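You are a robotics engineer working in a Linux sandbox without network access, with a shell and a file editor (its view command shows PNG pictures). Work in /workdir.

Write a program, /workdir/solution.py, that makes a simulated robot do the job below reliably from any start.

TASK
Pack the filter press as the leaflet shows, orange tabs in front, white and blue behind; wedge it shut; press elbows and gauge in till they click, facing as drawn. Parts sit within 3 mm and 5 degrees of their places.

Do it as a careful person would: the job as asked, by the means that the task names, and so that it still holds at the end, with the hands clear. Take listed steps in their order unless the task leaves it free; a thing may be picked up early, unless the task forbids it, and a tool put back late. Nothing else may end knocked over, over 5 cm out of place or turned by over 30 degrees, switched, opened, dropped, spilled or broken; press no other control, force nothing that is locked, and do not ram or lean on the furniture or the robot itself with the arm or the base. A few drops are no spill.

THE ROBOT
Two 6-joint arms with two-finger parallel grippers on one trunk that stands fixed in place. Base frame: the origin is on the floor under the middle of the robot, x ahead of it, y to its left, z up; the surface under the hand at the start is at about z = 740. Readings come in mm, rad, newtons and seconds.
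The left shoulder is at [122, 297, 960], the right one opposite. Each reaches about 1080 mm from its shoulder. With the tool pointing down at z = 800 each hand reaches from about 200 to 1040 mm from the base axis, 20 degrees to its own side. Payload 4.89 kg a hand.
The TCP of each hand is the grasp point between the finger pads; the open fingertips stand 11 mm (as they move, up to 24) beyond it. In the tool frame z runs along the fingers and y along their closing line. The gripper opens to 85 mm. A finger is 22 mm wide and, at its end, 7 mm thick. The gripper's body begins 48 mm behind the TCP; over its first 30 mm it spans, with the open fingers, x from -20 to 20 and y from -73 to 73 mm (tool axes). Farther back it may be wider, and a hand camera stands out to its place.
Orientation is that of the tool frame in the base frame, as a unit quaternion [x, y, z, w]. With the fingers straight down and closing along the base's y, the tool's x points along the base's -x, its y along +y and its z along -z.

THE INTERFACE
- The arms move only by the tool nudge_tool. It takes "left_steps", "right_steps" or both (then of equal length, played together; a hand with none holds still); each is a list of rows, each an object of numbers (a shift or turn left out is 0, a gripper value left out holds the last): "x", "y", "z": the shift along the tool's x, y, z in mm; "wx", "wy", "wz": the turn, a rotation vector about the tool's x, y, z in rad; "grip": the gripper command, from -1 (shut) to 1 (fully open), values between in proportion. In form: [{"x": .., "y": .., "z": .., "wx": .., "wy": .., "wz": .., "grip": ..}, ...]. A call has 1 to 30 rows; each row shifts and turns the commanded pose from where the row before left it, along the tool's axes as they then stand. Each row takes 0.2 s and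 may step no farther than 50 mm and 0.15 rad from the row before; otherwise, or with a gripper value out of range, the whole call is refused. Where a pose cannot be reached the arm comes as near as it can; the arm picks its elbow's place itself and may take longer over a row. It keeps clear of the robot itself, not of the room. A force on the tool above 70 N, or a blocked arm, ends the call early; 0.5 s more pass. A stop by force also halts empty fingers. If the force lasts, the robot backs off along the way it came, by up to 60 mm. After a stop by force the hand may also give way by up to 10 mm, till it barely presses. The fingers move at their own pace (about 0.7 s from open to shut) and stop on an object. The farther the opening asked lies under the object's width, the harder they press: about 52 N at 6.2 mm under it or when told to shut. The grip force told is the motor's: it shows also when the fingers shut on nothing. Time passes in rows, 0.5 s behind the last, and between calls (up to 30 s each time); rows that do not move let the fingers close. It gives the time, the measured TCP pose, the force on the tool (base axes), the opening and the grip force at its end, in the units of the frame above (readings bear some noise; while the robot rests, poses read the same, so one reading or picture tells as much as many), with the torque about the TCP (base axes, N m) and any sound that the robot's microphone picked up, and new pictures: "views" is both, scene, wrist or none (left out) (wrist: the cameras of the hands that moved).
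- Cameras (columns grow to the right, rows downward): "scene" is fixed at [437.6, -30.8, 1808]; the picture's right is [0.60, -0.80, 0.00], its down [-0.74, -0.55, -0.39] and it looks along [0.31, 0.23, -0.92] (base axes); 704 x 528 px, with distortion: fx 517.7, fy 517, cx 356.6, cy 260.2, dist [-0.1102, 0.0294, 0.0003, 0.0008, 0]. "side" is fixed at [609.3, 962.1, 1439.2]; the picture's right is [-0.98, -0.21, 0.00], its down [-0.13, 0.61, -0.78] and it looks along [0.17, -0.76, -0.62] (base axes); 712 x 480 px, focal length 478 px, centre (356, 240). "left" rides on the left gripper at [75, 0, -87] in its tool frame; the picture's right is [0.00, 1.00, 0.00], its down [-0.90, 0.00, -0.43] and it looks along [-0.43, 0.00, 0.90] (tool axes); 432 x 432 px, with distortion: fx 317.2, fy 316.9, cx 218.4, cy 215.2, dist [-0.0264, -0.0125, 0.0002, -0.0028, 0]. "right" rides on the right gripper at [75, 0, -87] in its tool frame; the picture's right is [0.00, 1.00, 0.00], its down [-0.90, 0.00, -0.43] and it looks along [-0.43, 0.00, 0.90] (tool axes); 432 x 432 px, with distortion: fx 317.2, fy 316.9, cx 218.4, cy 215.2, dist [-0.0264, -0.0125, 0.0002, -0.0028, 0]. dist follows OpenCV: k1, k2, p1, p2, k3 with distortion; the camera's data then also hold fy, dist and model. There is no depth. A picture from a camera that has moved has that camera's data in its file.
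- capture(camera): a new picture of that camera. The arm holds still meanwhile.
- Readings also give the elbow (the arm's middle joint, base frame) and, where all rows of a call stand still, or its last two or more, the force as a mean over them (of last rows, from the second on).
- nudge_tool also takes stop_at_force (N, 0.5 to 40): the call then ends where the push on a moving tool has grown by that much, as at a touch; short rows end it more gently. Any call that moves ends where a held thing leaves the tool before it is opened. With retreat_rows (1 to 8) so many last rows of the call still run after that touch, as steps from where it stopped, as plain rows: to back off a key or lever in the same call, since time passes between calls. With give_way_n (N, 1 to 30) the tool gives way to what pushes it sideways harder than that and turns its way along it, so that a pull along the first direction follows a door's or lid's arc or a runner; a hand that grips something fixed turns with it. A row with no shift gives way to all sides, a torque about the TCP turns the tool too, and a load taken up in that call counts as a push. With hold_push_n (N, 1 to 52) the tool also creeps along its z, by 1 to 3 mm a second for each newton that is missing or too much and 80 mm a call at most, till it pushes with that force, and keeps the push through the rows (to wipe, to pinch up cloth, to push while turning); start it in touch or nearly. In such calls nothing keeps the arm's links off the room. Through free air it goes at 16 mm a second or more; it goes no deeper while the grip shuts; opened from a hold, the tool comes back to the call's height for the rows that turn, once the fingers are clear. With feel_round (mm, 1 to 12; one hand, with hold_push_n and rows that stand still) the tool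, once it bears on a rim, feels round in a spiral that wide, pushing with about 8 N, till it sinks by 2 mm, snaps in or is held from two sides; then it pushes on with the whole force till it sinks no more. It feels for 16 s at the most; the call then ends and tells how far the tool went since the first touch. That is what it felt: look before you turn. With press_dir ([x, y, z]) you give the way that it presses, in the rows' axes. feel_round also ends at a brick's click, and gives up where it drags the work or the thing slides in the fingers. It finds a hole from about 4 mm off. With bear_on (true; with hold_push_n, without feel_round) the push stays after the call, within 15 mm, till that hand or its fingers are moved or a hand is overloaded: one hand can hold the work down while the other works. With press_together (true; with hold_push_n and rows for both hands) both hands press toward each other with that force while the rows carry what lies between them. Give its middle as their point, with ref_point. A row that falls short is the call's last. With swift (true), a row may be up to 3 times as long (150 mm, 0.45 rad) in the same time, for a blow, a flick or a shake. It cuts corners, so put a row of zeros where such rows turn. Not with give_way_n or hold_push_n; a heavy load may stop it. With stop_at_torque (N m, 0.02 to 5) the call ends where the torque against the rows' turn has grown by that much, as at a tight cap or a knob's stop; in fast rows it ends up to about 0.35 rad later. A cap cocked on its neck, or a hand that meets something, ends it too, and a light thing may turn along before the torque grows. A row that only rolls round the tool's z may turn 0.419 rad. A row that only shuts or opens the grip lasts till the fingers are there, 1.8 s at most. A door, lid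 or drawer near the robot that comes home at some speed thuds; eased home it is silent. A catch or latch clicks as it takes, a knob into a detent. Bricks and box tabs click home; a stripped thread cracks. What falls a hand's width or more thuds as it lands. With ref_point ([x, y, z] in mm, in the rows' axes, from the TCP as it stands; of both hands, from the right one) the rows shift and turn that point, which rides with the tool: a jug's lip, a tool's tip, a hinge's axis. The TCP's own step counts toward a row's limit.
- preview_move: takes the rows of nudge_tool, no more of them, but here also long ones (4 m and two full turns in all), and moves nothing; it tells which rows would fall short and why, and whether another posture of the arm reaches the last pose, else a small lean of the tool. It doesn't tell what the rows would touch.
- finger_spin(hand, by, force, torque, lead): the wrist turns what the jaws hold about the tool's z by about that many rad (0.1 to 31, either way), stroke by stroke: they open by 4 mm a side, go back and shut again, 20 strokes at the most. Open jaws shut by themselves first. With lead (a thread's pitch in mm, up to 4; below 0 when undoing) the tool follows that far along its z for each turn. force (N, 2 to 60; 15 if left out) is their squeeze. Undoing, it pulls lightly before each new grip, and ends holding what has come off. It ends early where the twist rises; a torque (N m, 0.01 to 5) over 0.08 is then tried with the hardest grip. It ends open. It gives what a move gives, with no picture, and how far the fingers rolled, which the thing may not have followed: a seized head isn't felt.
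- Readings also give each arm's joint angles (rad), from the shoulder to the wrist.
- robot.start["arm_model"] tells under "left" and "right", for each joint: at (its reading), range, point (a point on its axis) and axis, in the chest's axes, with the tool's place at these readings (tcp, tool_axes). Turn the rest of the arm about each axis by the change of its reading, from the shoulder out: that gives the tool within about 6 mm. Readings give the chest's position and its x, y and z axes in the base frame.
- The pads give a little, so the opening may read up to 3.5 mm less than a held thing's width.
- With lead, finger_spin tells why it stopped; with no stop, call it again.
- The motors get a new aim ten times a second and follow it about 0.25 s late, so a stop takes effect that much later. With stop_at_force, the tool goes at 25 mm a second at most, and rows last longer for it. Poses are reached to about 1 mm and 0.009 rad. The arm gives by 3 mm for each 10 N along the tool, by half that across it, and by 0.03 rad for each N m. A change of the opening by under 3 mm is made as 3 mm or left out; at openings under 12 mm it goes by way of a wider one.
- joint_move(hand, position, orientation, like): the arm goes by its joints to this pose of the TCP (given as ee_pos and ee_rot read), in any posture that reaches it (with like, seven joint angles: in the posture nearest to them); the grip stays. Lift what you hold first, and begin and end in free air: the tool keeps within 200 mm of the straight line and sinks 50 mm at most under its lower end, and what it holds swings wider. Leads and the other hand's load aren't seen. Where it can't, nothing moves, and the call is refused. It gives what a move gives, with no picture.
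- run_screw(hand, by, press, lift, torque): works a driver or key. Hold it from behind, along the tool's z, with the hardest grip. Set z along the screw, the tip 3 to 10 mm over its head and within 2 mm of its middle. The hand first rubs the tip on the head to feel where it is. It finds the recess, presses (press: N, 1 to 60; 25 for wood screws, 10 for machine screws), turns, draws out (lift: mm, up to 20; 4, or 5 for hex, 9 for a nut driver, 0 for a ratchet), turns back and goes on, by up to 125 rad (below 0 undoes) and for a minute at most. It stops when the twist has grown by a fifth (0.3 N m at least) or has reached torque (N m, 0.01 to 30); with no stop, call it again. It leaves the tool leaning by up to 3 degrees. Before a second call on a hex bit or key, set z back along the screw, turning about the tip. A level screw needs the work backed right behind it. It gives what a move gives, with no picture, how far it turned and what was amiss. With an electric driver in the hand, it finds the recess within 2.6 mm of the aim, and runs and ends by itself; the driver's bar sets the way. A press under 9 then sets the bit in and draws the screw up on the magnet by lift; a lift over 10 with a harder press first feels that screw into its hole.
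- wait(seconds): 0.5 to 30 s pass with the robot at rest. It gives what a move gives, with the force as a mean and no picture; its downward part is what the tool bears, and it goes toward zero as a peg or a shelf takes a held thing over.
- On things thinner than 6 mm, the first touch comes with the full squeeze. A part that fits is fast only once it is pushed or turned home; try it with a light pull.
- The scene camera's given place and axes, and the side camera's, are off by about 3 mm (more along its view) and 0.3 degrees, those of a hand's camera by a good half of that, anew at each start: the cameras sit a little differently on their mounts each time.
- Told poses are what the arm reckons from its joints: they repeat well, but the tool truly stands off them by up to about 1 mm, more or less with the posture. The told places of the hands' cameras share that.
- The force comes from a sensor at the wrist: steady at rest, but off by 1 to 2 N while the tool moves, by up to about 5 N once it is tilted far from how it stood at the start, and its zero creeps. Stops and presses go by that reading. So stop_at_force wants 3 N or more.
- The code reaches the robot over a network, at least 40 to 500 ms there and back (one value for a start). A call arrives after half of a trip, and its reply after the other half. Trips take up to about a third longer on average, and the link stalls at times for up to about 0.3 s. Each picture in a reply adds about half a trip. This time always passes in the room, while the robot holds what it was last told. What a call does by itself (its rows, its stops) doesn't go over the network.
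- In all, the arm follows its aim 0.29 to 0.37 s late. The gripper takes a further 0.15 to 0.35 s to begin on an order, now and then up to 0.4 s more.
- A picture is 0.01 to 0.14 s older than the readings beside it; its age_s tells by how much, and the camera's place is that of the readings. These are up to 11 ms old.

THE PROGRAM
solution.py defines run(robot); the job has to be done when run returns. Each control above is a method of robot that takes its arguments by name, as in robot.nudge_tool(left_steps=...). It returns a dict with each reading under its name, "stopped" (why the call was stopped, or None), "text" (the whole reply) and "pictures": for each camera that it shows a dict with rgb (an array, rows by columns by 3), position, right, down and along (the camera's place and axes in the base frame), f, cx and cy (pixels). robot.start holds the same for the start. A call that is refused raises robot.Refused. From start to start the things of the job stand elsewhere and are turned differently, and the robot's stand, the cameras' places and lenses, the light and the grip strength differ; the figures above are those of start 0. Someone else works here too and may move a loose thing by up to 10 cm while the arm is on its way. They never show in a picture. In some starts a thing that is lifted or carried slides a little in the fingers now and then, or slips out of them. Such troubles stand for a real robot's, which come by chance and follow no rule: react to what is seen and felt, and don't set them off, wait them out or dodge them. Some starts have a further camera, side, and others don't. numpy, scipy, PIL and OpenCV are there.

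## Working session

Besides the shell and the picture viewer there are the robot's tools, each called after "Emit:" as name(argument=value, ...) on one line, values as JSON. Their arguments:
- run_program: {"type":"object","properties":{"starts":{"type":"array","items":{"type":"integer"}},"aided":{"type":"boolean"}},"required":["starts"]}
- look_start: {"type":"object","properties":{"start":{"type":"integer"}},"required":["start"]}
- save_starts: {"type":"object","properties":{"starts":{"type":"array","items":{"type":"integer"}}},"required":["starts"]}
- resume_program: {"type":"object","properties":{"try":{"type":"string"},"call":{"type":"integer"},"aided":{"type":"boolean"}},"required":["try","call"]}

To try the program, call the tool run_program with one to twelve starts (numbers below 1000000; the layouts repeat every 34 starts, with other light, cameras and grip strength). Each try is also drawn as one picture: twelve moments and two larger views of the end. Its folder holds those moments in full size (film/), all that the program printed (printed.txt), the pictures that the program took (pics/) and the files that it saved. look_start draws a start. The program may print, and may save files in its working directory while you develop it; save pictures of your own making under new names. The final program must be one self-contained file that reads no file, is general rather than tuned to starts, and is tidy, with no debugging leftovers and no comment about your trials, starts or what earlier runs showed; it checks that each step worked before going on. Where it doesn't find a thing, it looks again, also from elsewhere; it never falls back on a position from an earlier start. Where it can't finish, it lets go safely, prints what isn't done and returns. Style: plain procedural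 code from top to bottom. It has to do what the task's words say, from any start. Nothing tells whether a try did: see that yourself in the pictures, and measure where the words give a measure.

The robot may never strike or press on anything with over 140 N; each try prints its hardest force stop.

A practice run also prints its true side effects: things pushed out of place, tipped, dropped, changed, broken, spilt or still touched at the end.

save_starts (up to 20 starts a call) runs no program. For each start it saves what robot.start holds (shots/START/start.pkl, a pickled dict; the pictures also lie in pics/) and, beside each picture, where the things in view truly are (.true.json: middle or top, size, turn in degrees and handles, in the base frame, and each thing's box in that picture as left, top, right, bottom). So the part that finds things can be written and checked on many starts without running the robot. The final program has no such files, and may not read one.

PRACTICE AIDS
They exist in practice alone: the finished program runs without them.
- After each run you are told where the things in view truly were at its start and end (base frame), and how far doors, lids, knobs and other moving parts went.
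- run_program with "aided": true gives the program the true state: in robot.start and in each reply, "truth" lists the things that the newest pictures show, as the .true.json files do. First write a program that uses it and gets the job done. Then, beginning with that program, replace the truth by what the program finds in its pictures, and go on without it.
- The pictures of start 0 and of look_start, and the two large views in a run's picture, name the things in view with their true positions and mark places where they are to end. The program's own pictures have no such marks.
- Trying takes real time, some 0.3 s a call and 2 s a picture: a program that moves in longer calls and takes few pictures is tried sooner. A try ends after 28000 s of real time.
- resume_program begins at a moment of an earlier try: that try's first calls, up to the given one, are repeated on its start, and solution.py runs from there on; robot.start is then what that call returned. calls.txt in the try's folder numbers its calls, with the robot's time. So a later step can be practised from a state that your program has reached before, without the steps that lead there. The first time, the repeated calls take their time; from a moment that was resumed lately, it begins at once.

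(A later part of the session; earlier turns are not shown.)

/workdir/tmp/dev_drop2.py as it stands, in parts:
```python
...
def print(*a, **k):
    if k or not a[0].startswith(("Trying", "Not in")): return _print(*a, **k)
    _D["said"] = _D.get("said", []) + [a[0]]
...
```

```bash
cd /workdir; cat src/p4*
```

```text
# ---------------------------------------------------------------- looking

# The table is mapped in square cells.
CELL = 5.0
CELLS = np.stack(np.meshgrid(np.arange(-200, 1500, CELL), np.arange(-1400, 1400, CELL), [0.0]), -1)[:, :, 0]
# What betrays a thing from afar: colour, height and size of its blot, and how far its middle may be from that.
BLOTS = {"stand": ("green", 60, 60, 160), "full frame rack": ("orange", 90, 50, 80),
         "full plate rack": ("blue", 90, 60, 90), "leaflet": ("white", 130, 70, 160), "bar": ("grey", 17, 18, 90),
         "red elbow": ("red", 10, 8, 20), "blue elbow": ("blue", 10, 8, 20), "gauge": ("black", 16, 12, 26)}
BLOTS.update({kind: (colour.replace("pale", "white"), 14, 22, 48) for kind, (colour, _, _) in PLATES.items()})
# The agreement that is worth a closer look, and the one that is believed.
ROUGH, SURE = 0.36, 0.55


def calibrate(hand, shot):
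    """Find how the hand's camera truly sits, from the edges of the open finger pads."""
    view = make_view(shot, np.ones(3))
    view["pose"] = inv(state["tool"][hand]) @ view["pose"]
    results, best = [], np.eye(4)
    for offsets in (grid(6, 2, (X, Y, Z)), grid(6, 1, (Z,))):
        for offset in offsets:
            pads = new_thing("pad edges", shift(offset) @ best)
            fit([pads], [view], (3, 3, 3, 0.01, 0.01, 0.01), view["pose"], (5, 4, 3, 2, 1.5))
            results.append((edge_share([pads], [view]), pads["pose"]))
        score, best = ranked(results)[-1]
    if score > state["lens"][hand]["score"]:
        state["lens"][hand] = dict(view, score=score, pose=inv(best) @ view["pose"])


def photograph(camera):
    """What a camera sees, with the arms as they stand."""
    if camera in state["views"]:
        return state["views"][camera]
    shot = state["robot"].capture(camera=camera)["pictures"][camera]
    gains = state["gains"].setdefault(camera, [])
    gain = wood_gain(shot["rgb"])
    if gain is not None:
        gains.append(gain)
    hands = [gripper(state["tool"][hand], state["width"][hand]) for hand in HANDS]
    view = make_view(shot, np.median(gains, axis=0) if gains else np.ones(3), hands, 0.003)
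    if camera in HANDS:
        if state["width"][camera] >= 85 and state["lens"][camera]["score"] < 0.95:
            calibrate(camera, shot)
        view["pose"] = state["tool"][camera] @ state["lens"][camera]["pose"]
    state["views"][camera] = view
    return view


def look(points, distance, group=(), unlike=()):
    """Take a picture with a free hand, from where it sees most of the points and unlike the views given."""
    target, options = (points.min(0) + points.max(0)) / 2, []
    points = points[::len(points) // 60 + 1]
    busy = [gripper(state["tool"][hand], state["width"][hand]) for hand in HANDS if state["held"][hand]]
    for hand in HANDS:
        if state["held"][hand]:
            continue
        lens = state["lens"][hand]
        aim = carry(lens["pose"], distance * unit(np.array([0, -0.2, 1])))
        sideways = np.cross(unit((target - state["arms"][hand]["points"][0]) * (1, 1, 0)), Z)
        leans = [turn(sideways, lean) for lean in (0, 18, 36, 50, -18)]
        if busy or unlike:
            leans += [turn(turn(Z, swing)[:3, :3] @ sideways, lean) for swing in (60, -60) for lean in (30, 50)]
        tools = [lean @ turn(Z, yaw) @ turn(Y, 180) for lean in leans for yaw in range(0, 360, 30)]
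        tools = [shift(target - carry(tool, aim)) @ tool for tool in tools]
        joints, reached, _ = solve_arm(hand, [state["aim"][hand], *tools])
        for index in np.flatnonzero(reached[1:] & (joints[1:, 2] > 0.3)):
            tool = tools[index]
            view = dict(lens, pose=tool @ lens["pose"], hands=[gripper(tool, 85), *busy])
            ray = unit(target - view["pose"][:3, 3])
            cost = 1 + ray[2] - (2 + 2 * len(busy)) * in_sight(view, points, list(group)).mean()
            likeness = [ray @ unit(target - other["pose"][:3, 3]) for other in unlike]
            cost += sum(4 * max(0, alike - 0.75) + (alike > 0.97) for alike in likeness)
            options.append((cost + 0.02 * abs(joints[1 + index] - joints[0]).sum(), hand, tool))
    for _, hand, tool in ranked(options):
        if clearance(hand, [tool], 85, others() + busy, None, busy[0]["pose"] if busy else None)[0] > 12:
            with contextlib.suppress(NoWay):
                travel(hand, tool, 85)
                return photograph(hand)
    raise NoWay("no camera gets a close view")


def more_views(part, views, count):
    """These views of a part and further ones from other sides, up to so many, as far as the hands can get them."""
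    with contextlib.suppress(NoWay):
        while len(views) < count:
            views = [*views, look(carry(part["pose"], part["shape"]["hull"]), 150 + size_of(part), [part], views)]
    return views


def top_points(group):
    skin, _ = gather(group, "skin", "skin_colour")
    return skin[skin[:, 1, 2] > 0.5, 0]


def over_table(points):
    column, row = np.rint((points[:, :2] - CELLS[0, 0, :2]) / CELL).astype(int).T
    return np.pad(state["top"], 1)[np.clip(row + 1, 0, len(CELLS) + 1), np.clip(column + 1, 0, CELLS.shape[1] + 1)]


def arm_lengths():
    """How far each cell is from each arm's shoulder, seen from above."""
    return np.array([norm((CELLS - arm["points"][0])[..., :2], axis=2) for arm in state["arms"].values()])


def map_table(view):
    """Which cells belong to the table: the convex hull of the largest wooden patch."""
    wood = colour_at(view, project(view, CELLS + Z * state["table"]), CHANNELS.index("wood")) > 0.5
    patches = cv2.morphologyEx(wood.astype(np.uint8), cv2.MORPH_OPEN, np.ones((5, 5), np.uint8))
    count, labels, sizes, _ = cv2.connectedComponentsWithStats(cv2.dilate(patches, np.ones((9, 9), np.uint8)))
    if count < 2:
        return None
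    largest = patches * (labels == 1 + sizes[1:, cv2.CC_STAT_AREA].argmax())
    return cv2.fillConvexPoly(np.zeros_like(patches), cv2.convexHull(cv2.findNonZero(largest)), 1) > 0


def blots(view, kind, anywhere=False):
    """The likeliest spots for a thing, by its colour where no other thing explains that: on bare table, or anywhere."""
    colour, height, size, _ = BLOTS[kind]
    eye, points = view["pose"][:3, 3], CELLS + Z * (state["table"] + height)
    pixels, match = project(view, points[state["top"]]), np.zeros(state["top"].shape)
    blur = 2 + 0.004 * (eye[2] - state["table"])
    share, behind = first_hit(eye, points[state["top"]], others() + view["hands"], blur)
    own = {tint for tint, _, _ in COLOURS[colour]}
    unlike = np.array([name == "grey" and colour == "white" or bool(parts) and own.isdisjoint(part[0] for part in parts)
                       for name, parts in COLOURS.items()])
    match[state["top"]] = telling_colours(view, pixels, behind)[:, CHANNELS.index(colour)]
    match[state["top"]] *= (share == 1) | (anywhere & unlike[behind])
    match[match < 0.2] = 0
    density = cv2.GaussianBlur(match, (0, 0), size / CELL)
    if size < 25:
        density -= cv2.GaussianBlur(match, (0, 0), 2.5 * size / CELL)
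    spots = []
    while len(spots) < 3 and density.max() > 0.04:
        point = points.reshape(-1, 3)[density.argmax()]
        density[norm(points - point, axis=2) < 3 * size] = 0
        spots.append(eye + (point - eye) * first_hit(eye, point[None], others() if anywhere else [])[0] - Z * height)
    return spots


def rests(kind):
    """The poses in which a thing may rest on the table, with its middle over the origin."""
    if kind in PLATES:
        poses = [shift(Z * PLATES[kind][1] / 2) @ turn(Y, 90 * side) for side in (1, -1)]
    elif kind.endswith("elbow"):
        poses = [shift(Z * 8.4) @ turn(X, 90 * side) @ turn(Z, 8.5 * side) for side in (1, -1)]
    elif kind == "gauge":
        poses = [shift(Z * 8.6) @ turn(X, 90 * side) for side in (1, -1)]
    else:
        poses = [np.eye(4)]
    return [shift(-carry(pose, shape_of(kind)["middle"]) * (1, 1, 0)) @ pose for pose in poses]


def seek(thing, views, spot, reach):
    """Find a thing that rests near a spot on the table, however it is turned. Returns the agreement."""
    small = reach < 60
    yaws = range(0, 180 if thing["kind"].endswith(("rack", "bar")) else 360, 15 if small else 6)
    thing["pose"] = np.eye(4)
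    poses = [shift(spot) @ turn(Z, yaw) @ rest for rest in rests(thing["kind"]) for yaw in yaws]
    if thing["kind"] == "leaflet":
        poses = [pose for pose in poses if pose[:2, 1] @ unit(spot[:2]) > 0.5]
    return hunt([thing], views, poses, grid(reach, reach / (8 if small else 13)), LYING if small else STANDING, tries=5)


def overviews():
    """Views of the table: of the fixed cameras first, then of the hands, beginning where those saw nothing."""
    want = np.ones(CELLS.shape[:2], np.float32)
    for camera in ("scene", "side"):
        if camera in state["robot"].start["pictures"]:
            park_free_hands()
            view = photograph(camera)
            if state["top"] is None:
                state["top"] = map_table(view)
                if state["top"] is None:
                    raise Trouble("the table is not found")
            yield view
            if camera == "scene":
                want[state["top"]] -= 0.9 * in_sight(view, CELLS[state["top"]] + Z * (state["table"] + 8), [])
    want *= state["top"] & (arm_lengths().min(0) < 1050)
    for thing in others():
        local = carry(inv(thing["pose"]), CELLS + Z * state["table"])[..., :2]
        want[((local > thing["shape"]["low"][:2] - 10) & (local < thing["shape"]["high"][:2] + 10)).all(2)] *= 0.1
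    for _ in range(10):
        spot = CELLS.reshape(-1, 3)[cv2.GaussianBlur(want, (0, 0), 70 / CELL).argmax()]
        distance = norm(CELLS - spot, axis=2)
        near = (distance < 170) & (want >= 0.5 * want[distance < 170].max())
        want[distance < 70] *= 0.2
        try:
            view = look(CELLS[near] + Z * (state["table"] + 8), 400)
        except NoWay:
            want[near] = 0
            continue
        yield view
        want[want > 0] *= 1 - 0.97 * in_sight(view, CELLS[want > 0] + Z * (state["table"] + 8), [])


def spot_in(view, thing):
    """The poses in which a view shows a thing well enough, best first."""
    found = []
    for spot in blots(view, thing["kind"]):
        found.append((seek(thing, [view], spot, BLOTS[thing["kind"]][3]), thing["pose"]))
        thing["pose"] = None
        if found[-1][0] > SURE + 0.15:
            break
    return [pose for score, pose in ranked(found)[::-1] if score > ROUGH]


def with_riders(thing):
    """A stand or rack and all that sits in it."""
    return [thing] + [rider for rider in others(thing) if rider["on"] is thing]


def swings(axes, angles):
    return [axes @ turn(Z, angle) @ inv(axes) for angle in angles]


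def track(group, views, freedom, reach, axes=None, motions=(np.eye(4),)):
    """Correct the pose of things that are about where they are thought to be. Returns the agreement."""
    poses = [thing["pose"] for thing in group]
    axes = shift(middle(group[0])) if axes is None else axes
    fit(group, views, freedom, axes)
    score, fitted = agreement(group, views), [thing["pose"] for thing in group]
    if score < 0.8:
        put(group, poses)
        offsets = grid(reach, reach / 5, axes[:3, :2].T)
        wide = hunt(group, views, motions, offsets, freedom, axes, 2 + len(motions) // 10)
        if wide > score + 0.04:
            return wide
        put(group, fitted)
    return score


def hanging_axes(plate):
    return plate["pose"] @ shift((0, 0, 90))


def track_plate(plate, views):
    """Correct the pose of a hanging plate and see which side its tab is on."""
    results, before = [], plate["pose"]
    for yaw in (0, 180) if PLATES[plate["kind"]][2] else (0,):
        plate["pose"] = before @ turn(Z, yaw)
        results.append((track([plate], views, HANGING, 10, hanging_axes(plate)) - yaw / 9000, plate["pose"]))
    score, plate["pose"] = ranked(results)[-1]
    return score


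def unpack_rack(rack, views):
    """Tell the plates of a full rack apart, and how they hang."""
    kind = rack["kind"][5:]
    poses = [rack["pose"] @ shift((x, 0, 0)) for x in rack_slots(kind)]
    lug = [(x, y, 95) for x in (-3, 0, 3) for y in range(-48, 49, 4)]
    match = [{name: sum(colour_at(view, project(view, carry(pose, lug)), CHANNELS.index(PLATES[name][0])).mean()
                        for view in views) for name in RACKS[kind]} for pose in poses]
    order = max(set(itertools.permutations(RACKS[kind])), key=lambda names: sum(map(dict.get, match, names)))
    plates = [dict(new_thing(name, pose), on=rack) for name, pose in zip(order, poses)]
    rack.update(kind=kind, shape=shape_of(kind))
    world.extend(plates)
    for plate in plates * 2:
        track_plate(plate, views)
    usual = sum(plate["pose"][:3, 0] for plate in plates if PLATES[plate["kind"]][2])
    for plate in plates:
        if not PLATES[plate["kind"]][2] and plate["pose"][:3, 0] @ usual < 0:
            plate["pose"] = plate["pose"] @ turn(Z, 180)


def inspect(thing):
    """Look at a roughly found thing from close by and correct its pose. Returns whether it is truly there."""
    group, kind = with_riders(thing), thing["kind"]
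    size = size_of(thing)
    if kind == "leaflet":
        thing["doubt"] = 8
        return True
    views = [look(top_points(group), 175 + 0.38 * size, group)]
    if size < 170:
        score = seek(thing, views, middle(thing) * (1, 1, 0) + Z * state["table"], 24)
    else:
        motions = swings(shift(middle(thing)), (0, -4, 4) + (180,) * (kind == "stand"))
        score = hunt(group, views, motions, grid(20, 4), STANDING, tries=2)
    if score < SURE - 0.1:
        return False
    if kind != "bar":
        views.append(look(top_points(group), 175 + 0.38 * size, group, views))
        fit(group, views, LYING if size < 170 else (10, 10, 4, 0.1, 0.1, 5))
    if agreement(group, views) < SURE:
        return False
    if kind == "stand" and abs(thing["pose"][2, 3] - state["table"]) > 3.5:
        state["table"] = thing["pose"][2, 3]
    if size > 170:
        thing["pose"][2, 3] = state["table"]
        fit(group, views, SETTLED)
    if kind.startswith("full"):
        unpack_rack(thing, views)
    thing["doubt"] = 0
    return True


def find(things):
    """Look for things all over the table, until they are all found or no view is left."""
    for view in overviews():
        guesses = []
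        for thing in things:
            if thing["pose"] is None:
                guesses.append((thing, spot_in(view, thing)))
                thing.update(pose=next(iter(guesses[-1][1]), None), doubt=15)
        for thing, poses in guesses:
            for thing["pose"] in poses:
                with contextlib.suppress(NoWay):
                    if inspect(thing):
                        break
            else:
                thing["pose"] = None
        if all(thing["pose"] is not None for thing in things):
            return


def locate(part, spot, reach):
    """Look from several sides whether a part lies near a spot, on the table or on other things."""
    region, views = spot + grid(reach, reach / 3), []
    for _ in range(2):
        views.append(look(region, 200 + 1.2 * reach, unlike=views))
    part["pose"] = part.get("last")
    if rummage(part, views, spot + Z * 10, reach) < ROUGH:
        return False
    for _ in range(2):
        before = middle(part)
        score = rummage(part, more_views(part, [], 3) or views, before, size_of(part) / 4)
        if score > SURE + 0.15 or norm(middle(part) - before) < 5:
            break
    return score > SURE


def find_part(part):
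    """Look for a lost part: where it was last, wherever a view shows its colour, and at last in the stand and racks."""
    last = [carry(part["last"], part["shape"]["middle"])] if "last" in part else []
    first = [(np.minimum(spot, (np.inf, np.inf, state["table"] + 50)), 110) for spot in last]
    later = ((spot, 15 + size_of(part) / 2) for view in overviews() for spot in blots(view, part["kind"], True))
    inside = [(carry(thing["pose"], (x, 0, 50)), 85) for thing in fixtures() if thing["kind"] != "bar"
              for x in (-65, 65)]
    tried = []
    for spot, reach in itertools.chain(first, later, inside):
        if all(norm(spot - other) > 30 for other in tried):
            tried.append(spot)
            with contextlib.suppress(Trouble):
                if locate(part, spot, reach):
                    part["doubt"] = 0
                    return
            part["pose"] = None
    raise Trouble(f"the {part['kind']} is not found")


def fixtures():
    return [thing for thing in others() if thing["kind"] in ("stand", "bar", *RACKS)]


def relocate(thing):
    """Look where the stand, a rack or the bar is now, if need be from other sides. Returns the view that shows it."""
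    group, reach, failed = with_riders(thing), 120, []
    for _ in range(4):
        poses = [member["pose"] for member in group]
        view = look(top_points(group), 175 + 0.38 * size_of(thing) + 60 * len(failed), group, failed)
        fit(group, [view], STANDING)
        score, fitted = agreement(group, [view]), [member["pose"] for member in group]
        angles = range(-48, 49, 6) if reach > 20 else (0, -4, 4)
        wide = hunt(group, [view], swings(shift(middle(thing)), angles), grid(reach, reach / 12), STANDING)
        if wide < score + 0.08:
            put(group, fitted)
        if max(score, wide) < ROUGH:
            put(group, poses)
            reach, failed = 160, [*failed, view]
        elif sum(apart(poses[0], thing["pose"])) > 10:
            reach = 20
        else:
            return view
    raise Trouble(f"the {thing['kind']} is not made out")


def overlaps(plate):
    """Whether a plate is thought to be where another one hangs."""
    return any(norm(middle(plate) - middle(other)) < 8 for other in others(plate) if other["kind"] in PLATES)


def take_stock():
    """See where the stand, the racks and the bar are now, and how the plates hang in the stand."""
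    for thing in fixtures():
        try:
            view = relocate(thing)
        except Trouble as trouble:
            print(f"Going by where it was last seen: {trouble}.")
            continue
        for plate in with_riders(thing)[1:] if thing is state["stand"] else []:
            before = plate["pose"]
            for reach in (8, 22) if plate["kind"] in PLATES else ():
                if track([plate], [view], HANGING, reach, hanging_axes(plate)) > SURE and not overlaps(plate):
                    break
                plate["pose"] = before


def refresh(view):
    """Correct the poses of the stand, the racks and the bar, as far as a close view shows them."""
    for thing in fixtures():
        group = with_riders(thing)
        if in_sight(view, top_points(group), group).mean() > 0.15 and visible_edges(view, group)[3].any(1).sum() > 25:
            poses, motions = [member["pose"] for member in group], swings(shift(middle(thing)), (0, -3, 3))
            if track(group, [view], SETTLED, 10, None, motions) < 0.25:
                put(group, poses)
                if not state["stocked"]:
                    raise Mishap(f"the {thing['kind']} is not where it was")


def aligned(view):
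    """The same view, with its camera's place corrected so that the stand in it is where it is thought to be."""
    group = with_riders(state["stand"])
    poses = [thing["pose"] for thing in group]
    fit(group, [view], (2, 2, 2, 0.1, 0.1, 0.2))
    correction = poses[0] @ inv(group[0]["pose"])
    put(group, poses)
    hands = [dict(hand, pose=correction @ hand["pose"]) for hand in view["hands"]]
    return dict(view, pose=correction @ view["pose"], hands=hands)
```

```bash
cd /workdir; cat src/p5*
```

```text
# ---------------------------------------------------------------- planning

def grip_sites(kind):
    """Where to take a part: point, closing line, way in, width, tilts, depths, side steps, cost, fit to seat it."""
    tilts = range(-45, 46, 15)
    if kind in PLATES:
        _, thickness, tab = PLATES[kind]
        around, sides = range(-180, 180, 15), (1, -1)
        faces = [(tab, 110), *((side * y, 88) for side in sides for y in (24, 44))]
        faces += [(side * y, z) for side in sides for y, z in ((30, 62), (28, 34), (8, 30)) if kind != "wedge"]
        return [((0, tab, 107), Y, -Z, 18, range(-90, 91, 10), (8, 5, 2), (0, 4, 8), 0, True),
                ((0, 0, 55), Y, X, 70, around, (5, 2), (0, 10), 0.5, False),
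                *(((0, y, 60), Z, X, 70, around, (5, 2), (0,), 1, False) for y in (-16, -4, 4, 16)),
                *(((0, y, z), X, -Z, thickness, around, (10, 5), (0,), 1.5, False) for y, z in faces),
                *(((0, side * 48, 90.25), Z, X, 9.5, around, (5, 2), (0,), 2, False) for side in sides)]
    rolled = [turn(Z, roll + side)[:3, :3] for roll in (0, 8.5, -8.5, 20, -20) for side in (0, 180)]
    sites = [((0, 0, 3), roll @ X, roll @ Y, 17, tilts, (6.5, 4.5, 3), (0, 3, 6), 0, False) for roll in rolled]
    if kind == "gauge":
        rims = [turn(Y, swing)[:3, :3] @ roll for swing in (0, 30, -30, 55, -55) for roll in rolled[:2]]
        return sites + [((0, 0, 35), Y, -Z, 16.4, tilts, (6, 0), (0,), 0, True),
                        *(((0, 0, 35), rim @ X, rim @ Y, 43.4, tilts, (6, 3), (0, 5), 1, False) for rim in rims)]
    return sites + [((0, 0, 20), Y, -Z, 16.8, tilts, (8, 6, 4), (0,), 0, True),
                    *(((0, 0, 9), Z, roll @ Y, 35.3, tilts, (6, 3), (0, 5), 1, False) for roll in rolled[:6])]


@functools.cache
def grasps_of(kind):
    """All ways to hold a part: the tool's pose in the part's frame, with width, opening and cost."""
    shape, grasps = shape_of(kind), []
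    for point, closing, inward, width, tilts, depths, asides, cost, seats in grip_sites(kind):
        fingers = gripper(None, width + 4)["shape"]["hull"]
        fingers = fingers[fingers[:, 2] > -65]
        for tilt, deep, aside in itertools.product(tilts, depths, {side * step for step in asides for side in (1, -1)}):
            pose = pointing(inward, closing, point) @ turn(Y, tilt) @ shift((aside, 0, deep - fingertip(width)))
            if depth(shape, carry(pose, fingers)).min() > 0.8:
                price = cost + 0.25 * (depths[0] - deep) + 0.07 * abs(aside)
                grasps += [dict(pose=pose @ turn(Z, flip), width=width, opening=min(85, width + spare), seats=seats,
                                berth=WIDE_BERTH, cost=price + (13 - spare) * 0.15)
                           for flip in (0, 180) for spare in (13, 7)]
    return grasps


def rise_of(kind):
    """How far a part is lifted, and from how high it is let down."""
    return 110 if kind in PLATES else 45


def reachable(hand, kind, pose, grasps, slack=1.0):
    """Those grasps that a hand reaches with the part in this pose, each with its cost there."""
    holds = np.array([grasp["pose"] for grasp in grasps])
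    tools = pose @ holds
    lean = np.degrees(np.arccos(np.clip(-tools[:, 2, 2], -1, 1)))
    tips = np.array([[(x, y * (grasp["width"] / 2 + 7), fingertip(grasp["width"]), 1) for x in (-8, 8) for y in (-1, 1)]
                     for grasp in grasps])
    keep = np.flatnonzero((lean < 62) & ((tips * tools[:, None, 2]).sum(2).min(1) > state["table"] + 1))
    if len(keep) == 0:
        return []
    tools = tools[keep]
    stages = tools, tools @ BACK, shift(Z * rise_of(kind)) @ tools
    joints, reached, _ = zip(*(solve_arm(hand, poses) for poses in stages))
    bend = np.min(joints, axis=0)[:, 2]
    reached = np.all(reached, axis=0) & (bend > 0.22 + 0.14 * slack)
    stretch = np.clip(0.7 - bend, 0, 1) + np.clip(abs(joints[0][:, 5]) - 2.6, 0, 1)
    costs = (lean[keep] / 28) ** 2 + 2 * stretch + 0.08 * abs(joints[0][:, 5])
    for who, failed in state["failures"]:
        costs += (who == hand) * np.clip(2 - norm((holds[keep] - failed)[:, :3] * (2, 2, 2, 0.07), axis=(1, 2)), 0, 2)
    return [(grasps[i]["cost"] + cost, grasps[i]) for i, cost, fine in zip(keep, costs, reached) if fine]


def room_to_come(hand, part, pose, grasp):
    """How far the open hand stays from other things on its way to and from a part in this pose."""
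    backed = [pose @ grasp["pose"] @ shift(BACK[:3, 3] * share) for share in (0, 0.25, 0.6, 1)]
    return clearance(hand, backed, grasp["opening"], others(part), berth=grasp["berth"]).min()


def has_room(hand, part, pose, grasp, slack=1.0):
    """Whether the hand can come, close, lift, lower, open and leave with the part in this pose."""
    lifted = [shift(Z * share * rise_of(part["kind"])) @ pose @ grasp["pose"] for share in (0, 0.3, 1)]
    return (room_to_come(hand, part, pose, grasp) > slack
            and clearance(hand, lifted, grasp["width"], others(part), berth=grasp["berth"]).min() > slack)


def way_out(hand, part, grasp):
    """Poses of the tool that lift a part out from between other things, found by a random tree if it cannot go
    straight up; or None."""
    tool, things, random = part["pose"] @ grasp["pose"], others(part), state["random"]
    load = carry(inv(grasp["pose"]), np.vstack([part["shape"]["hull"], part["shape"]["skin"][:, 0]]))
    probes = carry(inv(grasp["pose"]), part["shape"]["middle"] + 0.4 * size_of(part) * np.array([X, Y, Z, -X, -Y, -Z]))
    room = functools.partial(clearance, hand, width=grasp["width"], things=things, load=load, berth=grasp["berth"])
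    at_start = min(room([tool])[0], 0)

    def marks(poses):
        return (probes @ poses[:, :3, :3].transpose(0, 2, 1) + poses[:, None, :3, 3]).reshape(len(poses), -1) / 6 ** 0.5

    def free(poses):
        wanted = np.minimum(at_start - 0.5 + 0.1 * norm(marks(poses) - marks(tool[None]), axis=1), 1)
        reached = solve_arm(hand, poses)[1]
        if reached.any():
            reached[reached] = room(poses[reached]) > wanted[reached]
        return reached

    top = carry(tool, load)[:, 2].min() + rise_of(part["kind"])
    nodes, parents, fresh = tool[None], [None], [0]
    for _ in range(70):
        for index in sorted(fresh, key=lambda index: -nodes[index, 2, 3])[:3]:
            path = steps(nodes[index], shift(Z * max(top - carry(nodes[index], load)[:, 2].min(), 5)) @ nodes[index], 5)
            if free(np.array(path[:3])).all() and free(np.array(path)).all():
                while index:
                    path, index = [nodes[index], *path], parents[index]
                return path
        targets = np.array([shift(sway[:3] * 40 + Z * 50) @ turn(sway[3:], 30, middle(part)) @ tool
                            for sway in random.normal(size=(60, 6)) * random.uniform(0.2, 1.3, (60, 1))])
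        nearest = cdist(marks(targets), marks(nodes)).argmin(1)
        grown = np.array([steps(nodes[index], target, 4, 3)[0] for index, target in zip(nearest, targets)])
        fine = free(grown)
        fresh = range(len(nodes), len(nodes) + fine.sum())
        nodes, parents = np.concatenate([nodes, grown[fine]]), parents + list(nearest[fine])
    return None


def seating_grasps(hand, part, goal):
    """The best few grasps with which a hand can seat a part."""
    options = reachable(hand, part["kind"], goal, [grasp for grasp in grasps_of(part["kind"]) if grasp["seats"]])
    options = (option for option in ranked(options) if has_room(hand, part, goal, option[1]))
    return list(itertools.islice(options, 24))


def can_place(hand, part, pose, grasp, slack):
    return bool(reachable(hand, part["kind"], pose, [grasp], slack)) and has_room(hand, part, pose, grasp, slack)


def hands_fit(giver, taker, slack=1.5):
    """Whether one hand can take a part from the other with these grasps, and the other can leave."""
    if not -0.7 < giver["pose"][:3, 2] @ taker["pose"][:3, 2] < 0.7:
        return False
    for still, moving in ((giver, taker), (taker, giver)):
        hull = gripper(None, moving["opening"])["shape"]["hull"]
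        for share in (0, 0.3, 0.65):
            points = carry(inv(still["pose"]) @ moving["pose"] @ shift(BACK[:3, 3] * share), hull)
            if (depth(gripper(None, still["width"])["shape"], points) - berths(hull, WIDE_BERTH)).min() < slack:
                return False
    return True


def free_spots(part):
    """Spots of bare table, best first: far from things and from the table's edges, near both arms and the stand."""
    bare = state["top"].copy()
    for thing in others(part):
        local = carry(inv(thing["pose"]), CELLS + Z * middle(thing)[2])
        bare &= ((local < thing["shape"]["low"]) | (local > thing["shape"]["high"])).any(2)
    room, inland = (cv2.distanceTransform(np.uint8(cells), cv2.DIST_L2, 5) * CELL for cells in (bare, state["top"]))
    far = arm_lengths().max(0)
    detour = norm((CELLS - carry(state["stand"]["pose"], SEATS[-1][1]))[..., :2], axis=2)
    merit = np.minimum(room, 70) + 0.6 * np.minimum(inland, 180) - 0.3 * np.maximum(far - 760, 0) - 0.15 * detour
    merit[room < 35] = -np.inf
    spots = []
    while len(spots) < 14 and np.isfinite(merit.max()):
        spots.append(CELLS.reshape(-1, 3)[merit.argmax()] + Z * state["table"])
        merit[norm((CELLS - spots[-1])[..., :2], axis=2) < 60] = -np.inf
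    return spots[state["detours"] % 8:] + spots[:state["detours"] % 8]


def meeting_pose(hand, part, giver, taker):
    """A pose of the part, best low over bare table, in which this hand can give it to the other; or None."""
    ours, theirs = giver["pose"][:3, 2], taker["pose"][:3, 2]
    upright = inv(pointing(-unit(ours + theirs), unit(ours - theirs), part["shape"]["middle"]))
    across = unit((state["arms"][OTHER[hand]]["points"][0] - state["arms"][hand]["points"][0]) * (1, 1, 0))
    spots = free_spots(part) + [middle(state["stand"]) * (1, 1, 0) + Z * state["table"]]
    leans = [(abs(yaw) + abs(lean), turn(Z, yaw) @ pointing(Z, across, (0, 0, 0)) @ turn(Y, lean) @ upright)
             for yaw in (0, 20, -20, 40, -40) for lean in (0, 20, -20, 40, -40)]
    options = [(index * 10 + cost + height / 2, shift(spot + Z * height) @ pose)
               for index, spot in enumerate(spots) for height in (80, 120, 160, 200, 260) for cost, pose in leans]
    poses = np.array([pose for _, pose in ranked(options)])
    for who, grasp in ((hand, giver), (OTHER[hand], taker)):
        for back in (np.eye(4), BACK):
            if len(poses):
                joints, reached, _ = solve_arm(who, poses @ grasp["pose"] @ back)
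                poses = poses[reached & (joints[:, 2] > 0.55) & (abs(joints[:, 5]) < 2.75)]
    things, load = others(part), carry(inv(giver["pose"]), part["shape"]["hull"])
    for pose in poses[:300]:
        ours, theirs = pose @ giver["pose"], pose @ taker["pose"]
        if (clearance(hand, [ours, ours @ BACK], 40, things, load, theirs).min() > 15
                and clearance(OTHER[hand], [theirs, theirs @ BACK], 40, things, None, ours).min() > 15):
            return pose
    return None


def taking_grasps(giver, options, slacks=(2.5,)):
    """Those of the grasps, each with its cost, that go with the giver's."""
    return (option for slack in slacks for option in options if hands_fit(giver, option[1], slack))


def picks(parts):
    """All ways to pick up one of the parts, best first."""
    options = [(cost, hand, part, grasp) for part in parts for hand in HANDS
               for cost, grasp in reachable(hand, part["kind"], part["pose"], grasps_of(part["kind"]))]
    return ranked(options)


def pick_to_seat(parts, goal):
    """Hand, part and grasp of the best pick that leads to the seat, at once or through the other hand; or None."""
    options, plans = picks(parts), []
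    for cost, hand, part, grasp in options:
        if plans and cost > ranked(plans)[0][0] - 0.1:
            break
        if grasp["seats"]:
            there = reachable(hand, part["kind"], goal, [grasp])
            if there and has_room(hand, part, part["pose"], grasp) and has_room(hand, part, goal, grasp):
                plans.append((cost + there[0][0] - grasp["cost"], hand, part, grasp))
    if not plans:
        seating = {hand: seating_grasps(OTHER[hand], parts[0], goal) for hand in HANDS}
        for cost, hand, part, grasp in options:
            if not seating[hand] or plans and cost + seating[hand][0][0] > ranked(plans)[0][0]:
                continue
            taker = has_room(hand, part, part["pose"], grasp) and next(taking_grasps(grasp, seating[hand]), None)
            better = taker and (not plans or cost + taker[0] < plans[-1][0])
            if better and meeting_pose(hand, part, grasp, taker[1]) is not None:
                plans.append((cost + taker[0], hand, part, grasp))
    return ranked(plans)[0][1:] if plans else None


def resting_places(hand, part, grasps, slack):
    """Where the hand can put the part down, best first: a rack (None for bare table), the pose and the grasp."""
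    slots = [(rack, [rack["pose"] @ shift((x, 0, 0)) @ turn(Z, yaw) for yaw in (0, 180)])
             for rack in others() if rack["kind"] in RACKS and part["kind"] in PLATES for x in rack_slots(rack["kind"])]
    spots = [(None, [shift(spot) @ turn(Z, yaw) @ rest for rest in rests(part["kind"]) for yaw in range(0, 360, 30)])
             for spot in free_spots(part)]
    for rack, poses in slots + spots:
        options = [(ranked(reachable(hand, part["kind"], shift(Z * 2) @ pose, grasps, slack)), pose) for pose in poses]
        for _, there, pose in ranked((there[0][0], there, pose) for there, pose in options if there)[:4]:
            hull = carry(pose, part["shape"]["hull"]) + Z * 12
            if gaps(hull, np.zeros(len(hull)), others(part, rack)).min() > 8:
                fitting = (grasp for _, grasp in there[:40] if has_room(hand, part, shift(Z * 2) @ pose, grasp, slack))
                yield from ((rack, pose, grasp) for grasp in itertools.islice(fitting, 1))


def best_rest(hand, part, grasps, goal, slack):
    """The first resting place from which the part can go on to its seat; or None."""
    for rack, pose, grasp in itertools.islice(resting_places(hand, part, grasps, slack), 30):
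        now, part["pose"] = part["pose"], pose
        onward = pick_to_seat([part], goal)
        part["pose"] = now
        if onward:
            return rack, pose, grasp
    return None


def pick_to_rest(parts, goal):
    """Hand, part and grasp of a pick that leads to a better resting place, else of the best pick; or None."""
    options = [(hand, part, grasp) for _, hand, part, grasp in picks(parts)
               if has_room(hand, part, part["pose"], grasp)]
    for hand in dict.fromkeys(option[0] for option in options):
        part = next(part for who, part, _ in options if who == hand)
        rest = best_rest(hand, part, [grasp for who, one, grasp in options if who == hand and one is part], goal, 1.5)
        if rest:
            return hand, part, rest[2]
    return options[0] if options else None


def pinches(part, grasp):
    """Whether both pads bear flat on the part in this grasp, and nothing else of the hand touches it."""
    skin = part["shape"]["skin"] @ grasp["pose"][:3, :3]
    x, y, z = (skin[:, 0] - grasp["pose"][:3, 3] @ grasp["pose"][:3, :3]).T
    borne = (abs(x) < 9) & (abs(z - fingertip(grasp["width"]) + 18) < 16) & (abs(abs(y) - grasp["width"] / 2) < 1)
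    hull = carry(grasp["pose"], gripper(None, grasp["width"] + 4)["shape"]["hull"])
    contacts = min((borne & (side * skin[:, 1, 1] > 0.95)).sum() for side in (1, -1))
    return contacts >= 2 and depth(part["shape"], hull).min() > 0.8


def tight_pick(part):
    """For a part in a narrow place: a pick whose grasp is varied between the pads until the hand fits; or None."""
    def rated(hand, grasp):
        return -room_to_come(hand, part, part["pose"], grasp), hand, grasp

    def varied(grasp, sway):
        tip = Z * fingertip(grasp["width"])
        return dict(grasp, pose=grasp["pose"] @ shift(sway[:3] * (2.5, 0, 2)) @ turn(Y, 6 * sway[3], tip), seats=False)

    options = ranked(rated(hand, dict(grasp, berth=CLOSE_BERTH)) for _, hand, _, grasp in picks([part])
                     if grasp["opening"] < grasp["width"] + 10)
    results = []
    for option in options[:60:3]:
        for sway in state["random"].normal(size=(60, 4)):
            _, hand, grasp = option
            grasp = varied(grasp, sway)
            if option[0] > -3 and pinches(part, grasp) and reachable(hand, part["kind"], part["pose"], [grasp]):
                option = ranked([option, rated(hand, grasp)])[0]
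        results.append(option)
    for squeeze, hand, grasp in ranked(results)[:4]:
        if squeeze < -0.8 and way_out(hand, part, grasp):
            return hand, part, grasp
    return None
```

```bash
cd /workdir; cp -r src tmp/src_024; python3 - <<'E'
import ast,re,builtins
s=open('solution.py').read(); t=ast.parse(s)
top=[]
for n in t.body:
    if isinstance(n,(ast.FunctionDef,ast.ClassDef)): top.append(n.name)
    elif isinstance(n,ast.Assign):
        for x in n.targets: top+= [m.id for m in ast.walk(x) if isinstance(m,ast.Name)]
    elif isinstance(n,(ast.Import,ast.ImportFrom)): top+=[a.asname or a.name for a in n.names]
loads={n.id for n in ast.walk(t) if isinstance(n,ast.Name) and isinstance(n.ctx,ast.Load)}
stores={n.id for n in ast.walk(t) if isinstance(n,ast.Name) and isinstance(n.ctx,ast.Store)}|{a.arg for n in ast.walk(t) if isinstance(n,ast.arguments) for a in n.args+([n.vararg] if n.vararg else [])+([n.kwarg] if n.kwarg else [])}|{n.name for n in ast.walk(t) if isinstance(n,(ast.FunctionDef,ast.ExceptHandler))}
print('unused top',[n for n in top if n not in loads]); print('dups',[n for n in set(top) if top.count(n)>1])
print('undefined',loads-stores-set(top)-set(dir(builtins)))
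for f in t.body:
    if isinstance(f,ast.FunctionDef):
        l={n.id for n in ast.walk(f) if isinstance(n,ast.Name) and isinstance(n.ctx,ast.Load)}
        st={n.id for n in ast.walk(f) if isinstance(n,ast.Name) and isinstance(n.ctx,ast.Store)}|{a.arg for a in f.args.args}
        if st-l-{'_'}: print(f.name,st-l-{'_'})
E
tail -3 solution.py | cat -A | cut -c1-140; python3 -c "
print([ (s,s%34) for s in (311,314,317,320,326,329,332,335,338,340,341,343)])"
```

```text
unused top ['run']
dups []
undefined set()
              if not (part_for(seat) and is_home(part_for(seat), False))]$
    free_hands()$
    print("Not in place: " + ", ".join(undone) + "." if undone else "The press is packed, wedged and fitted.")$
[(311, 5), (314, 8), (317, 11), (320, 14), (326, 20), (329, 23), (332, 26), (335, 29), (338, 32), (340, 0), (341, 1), (343, 3)]
```

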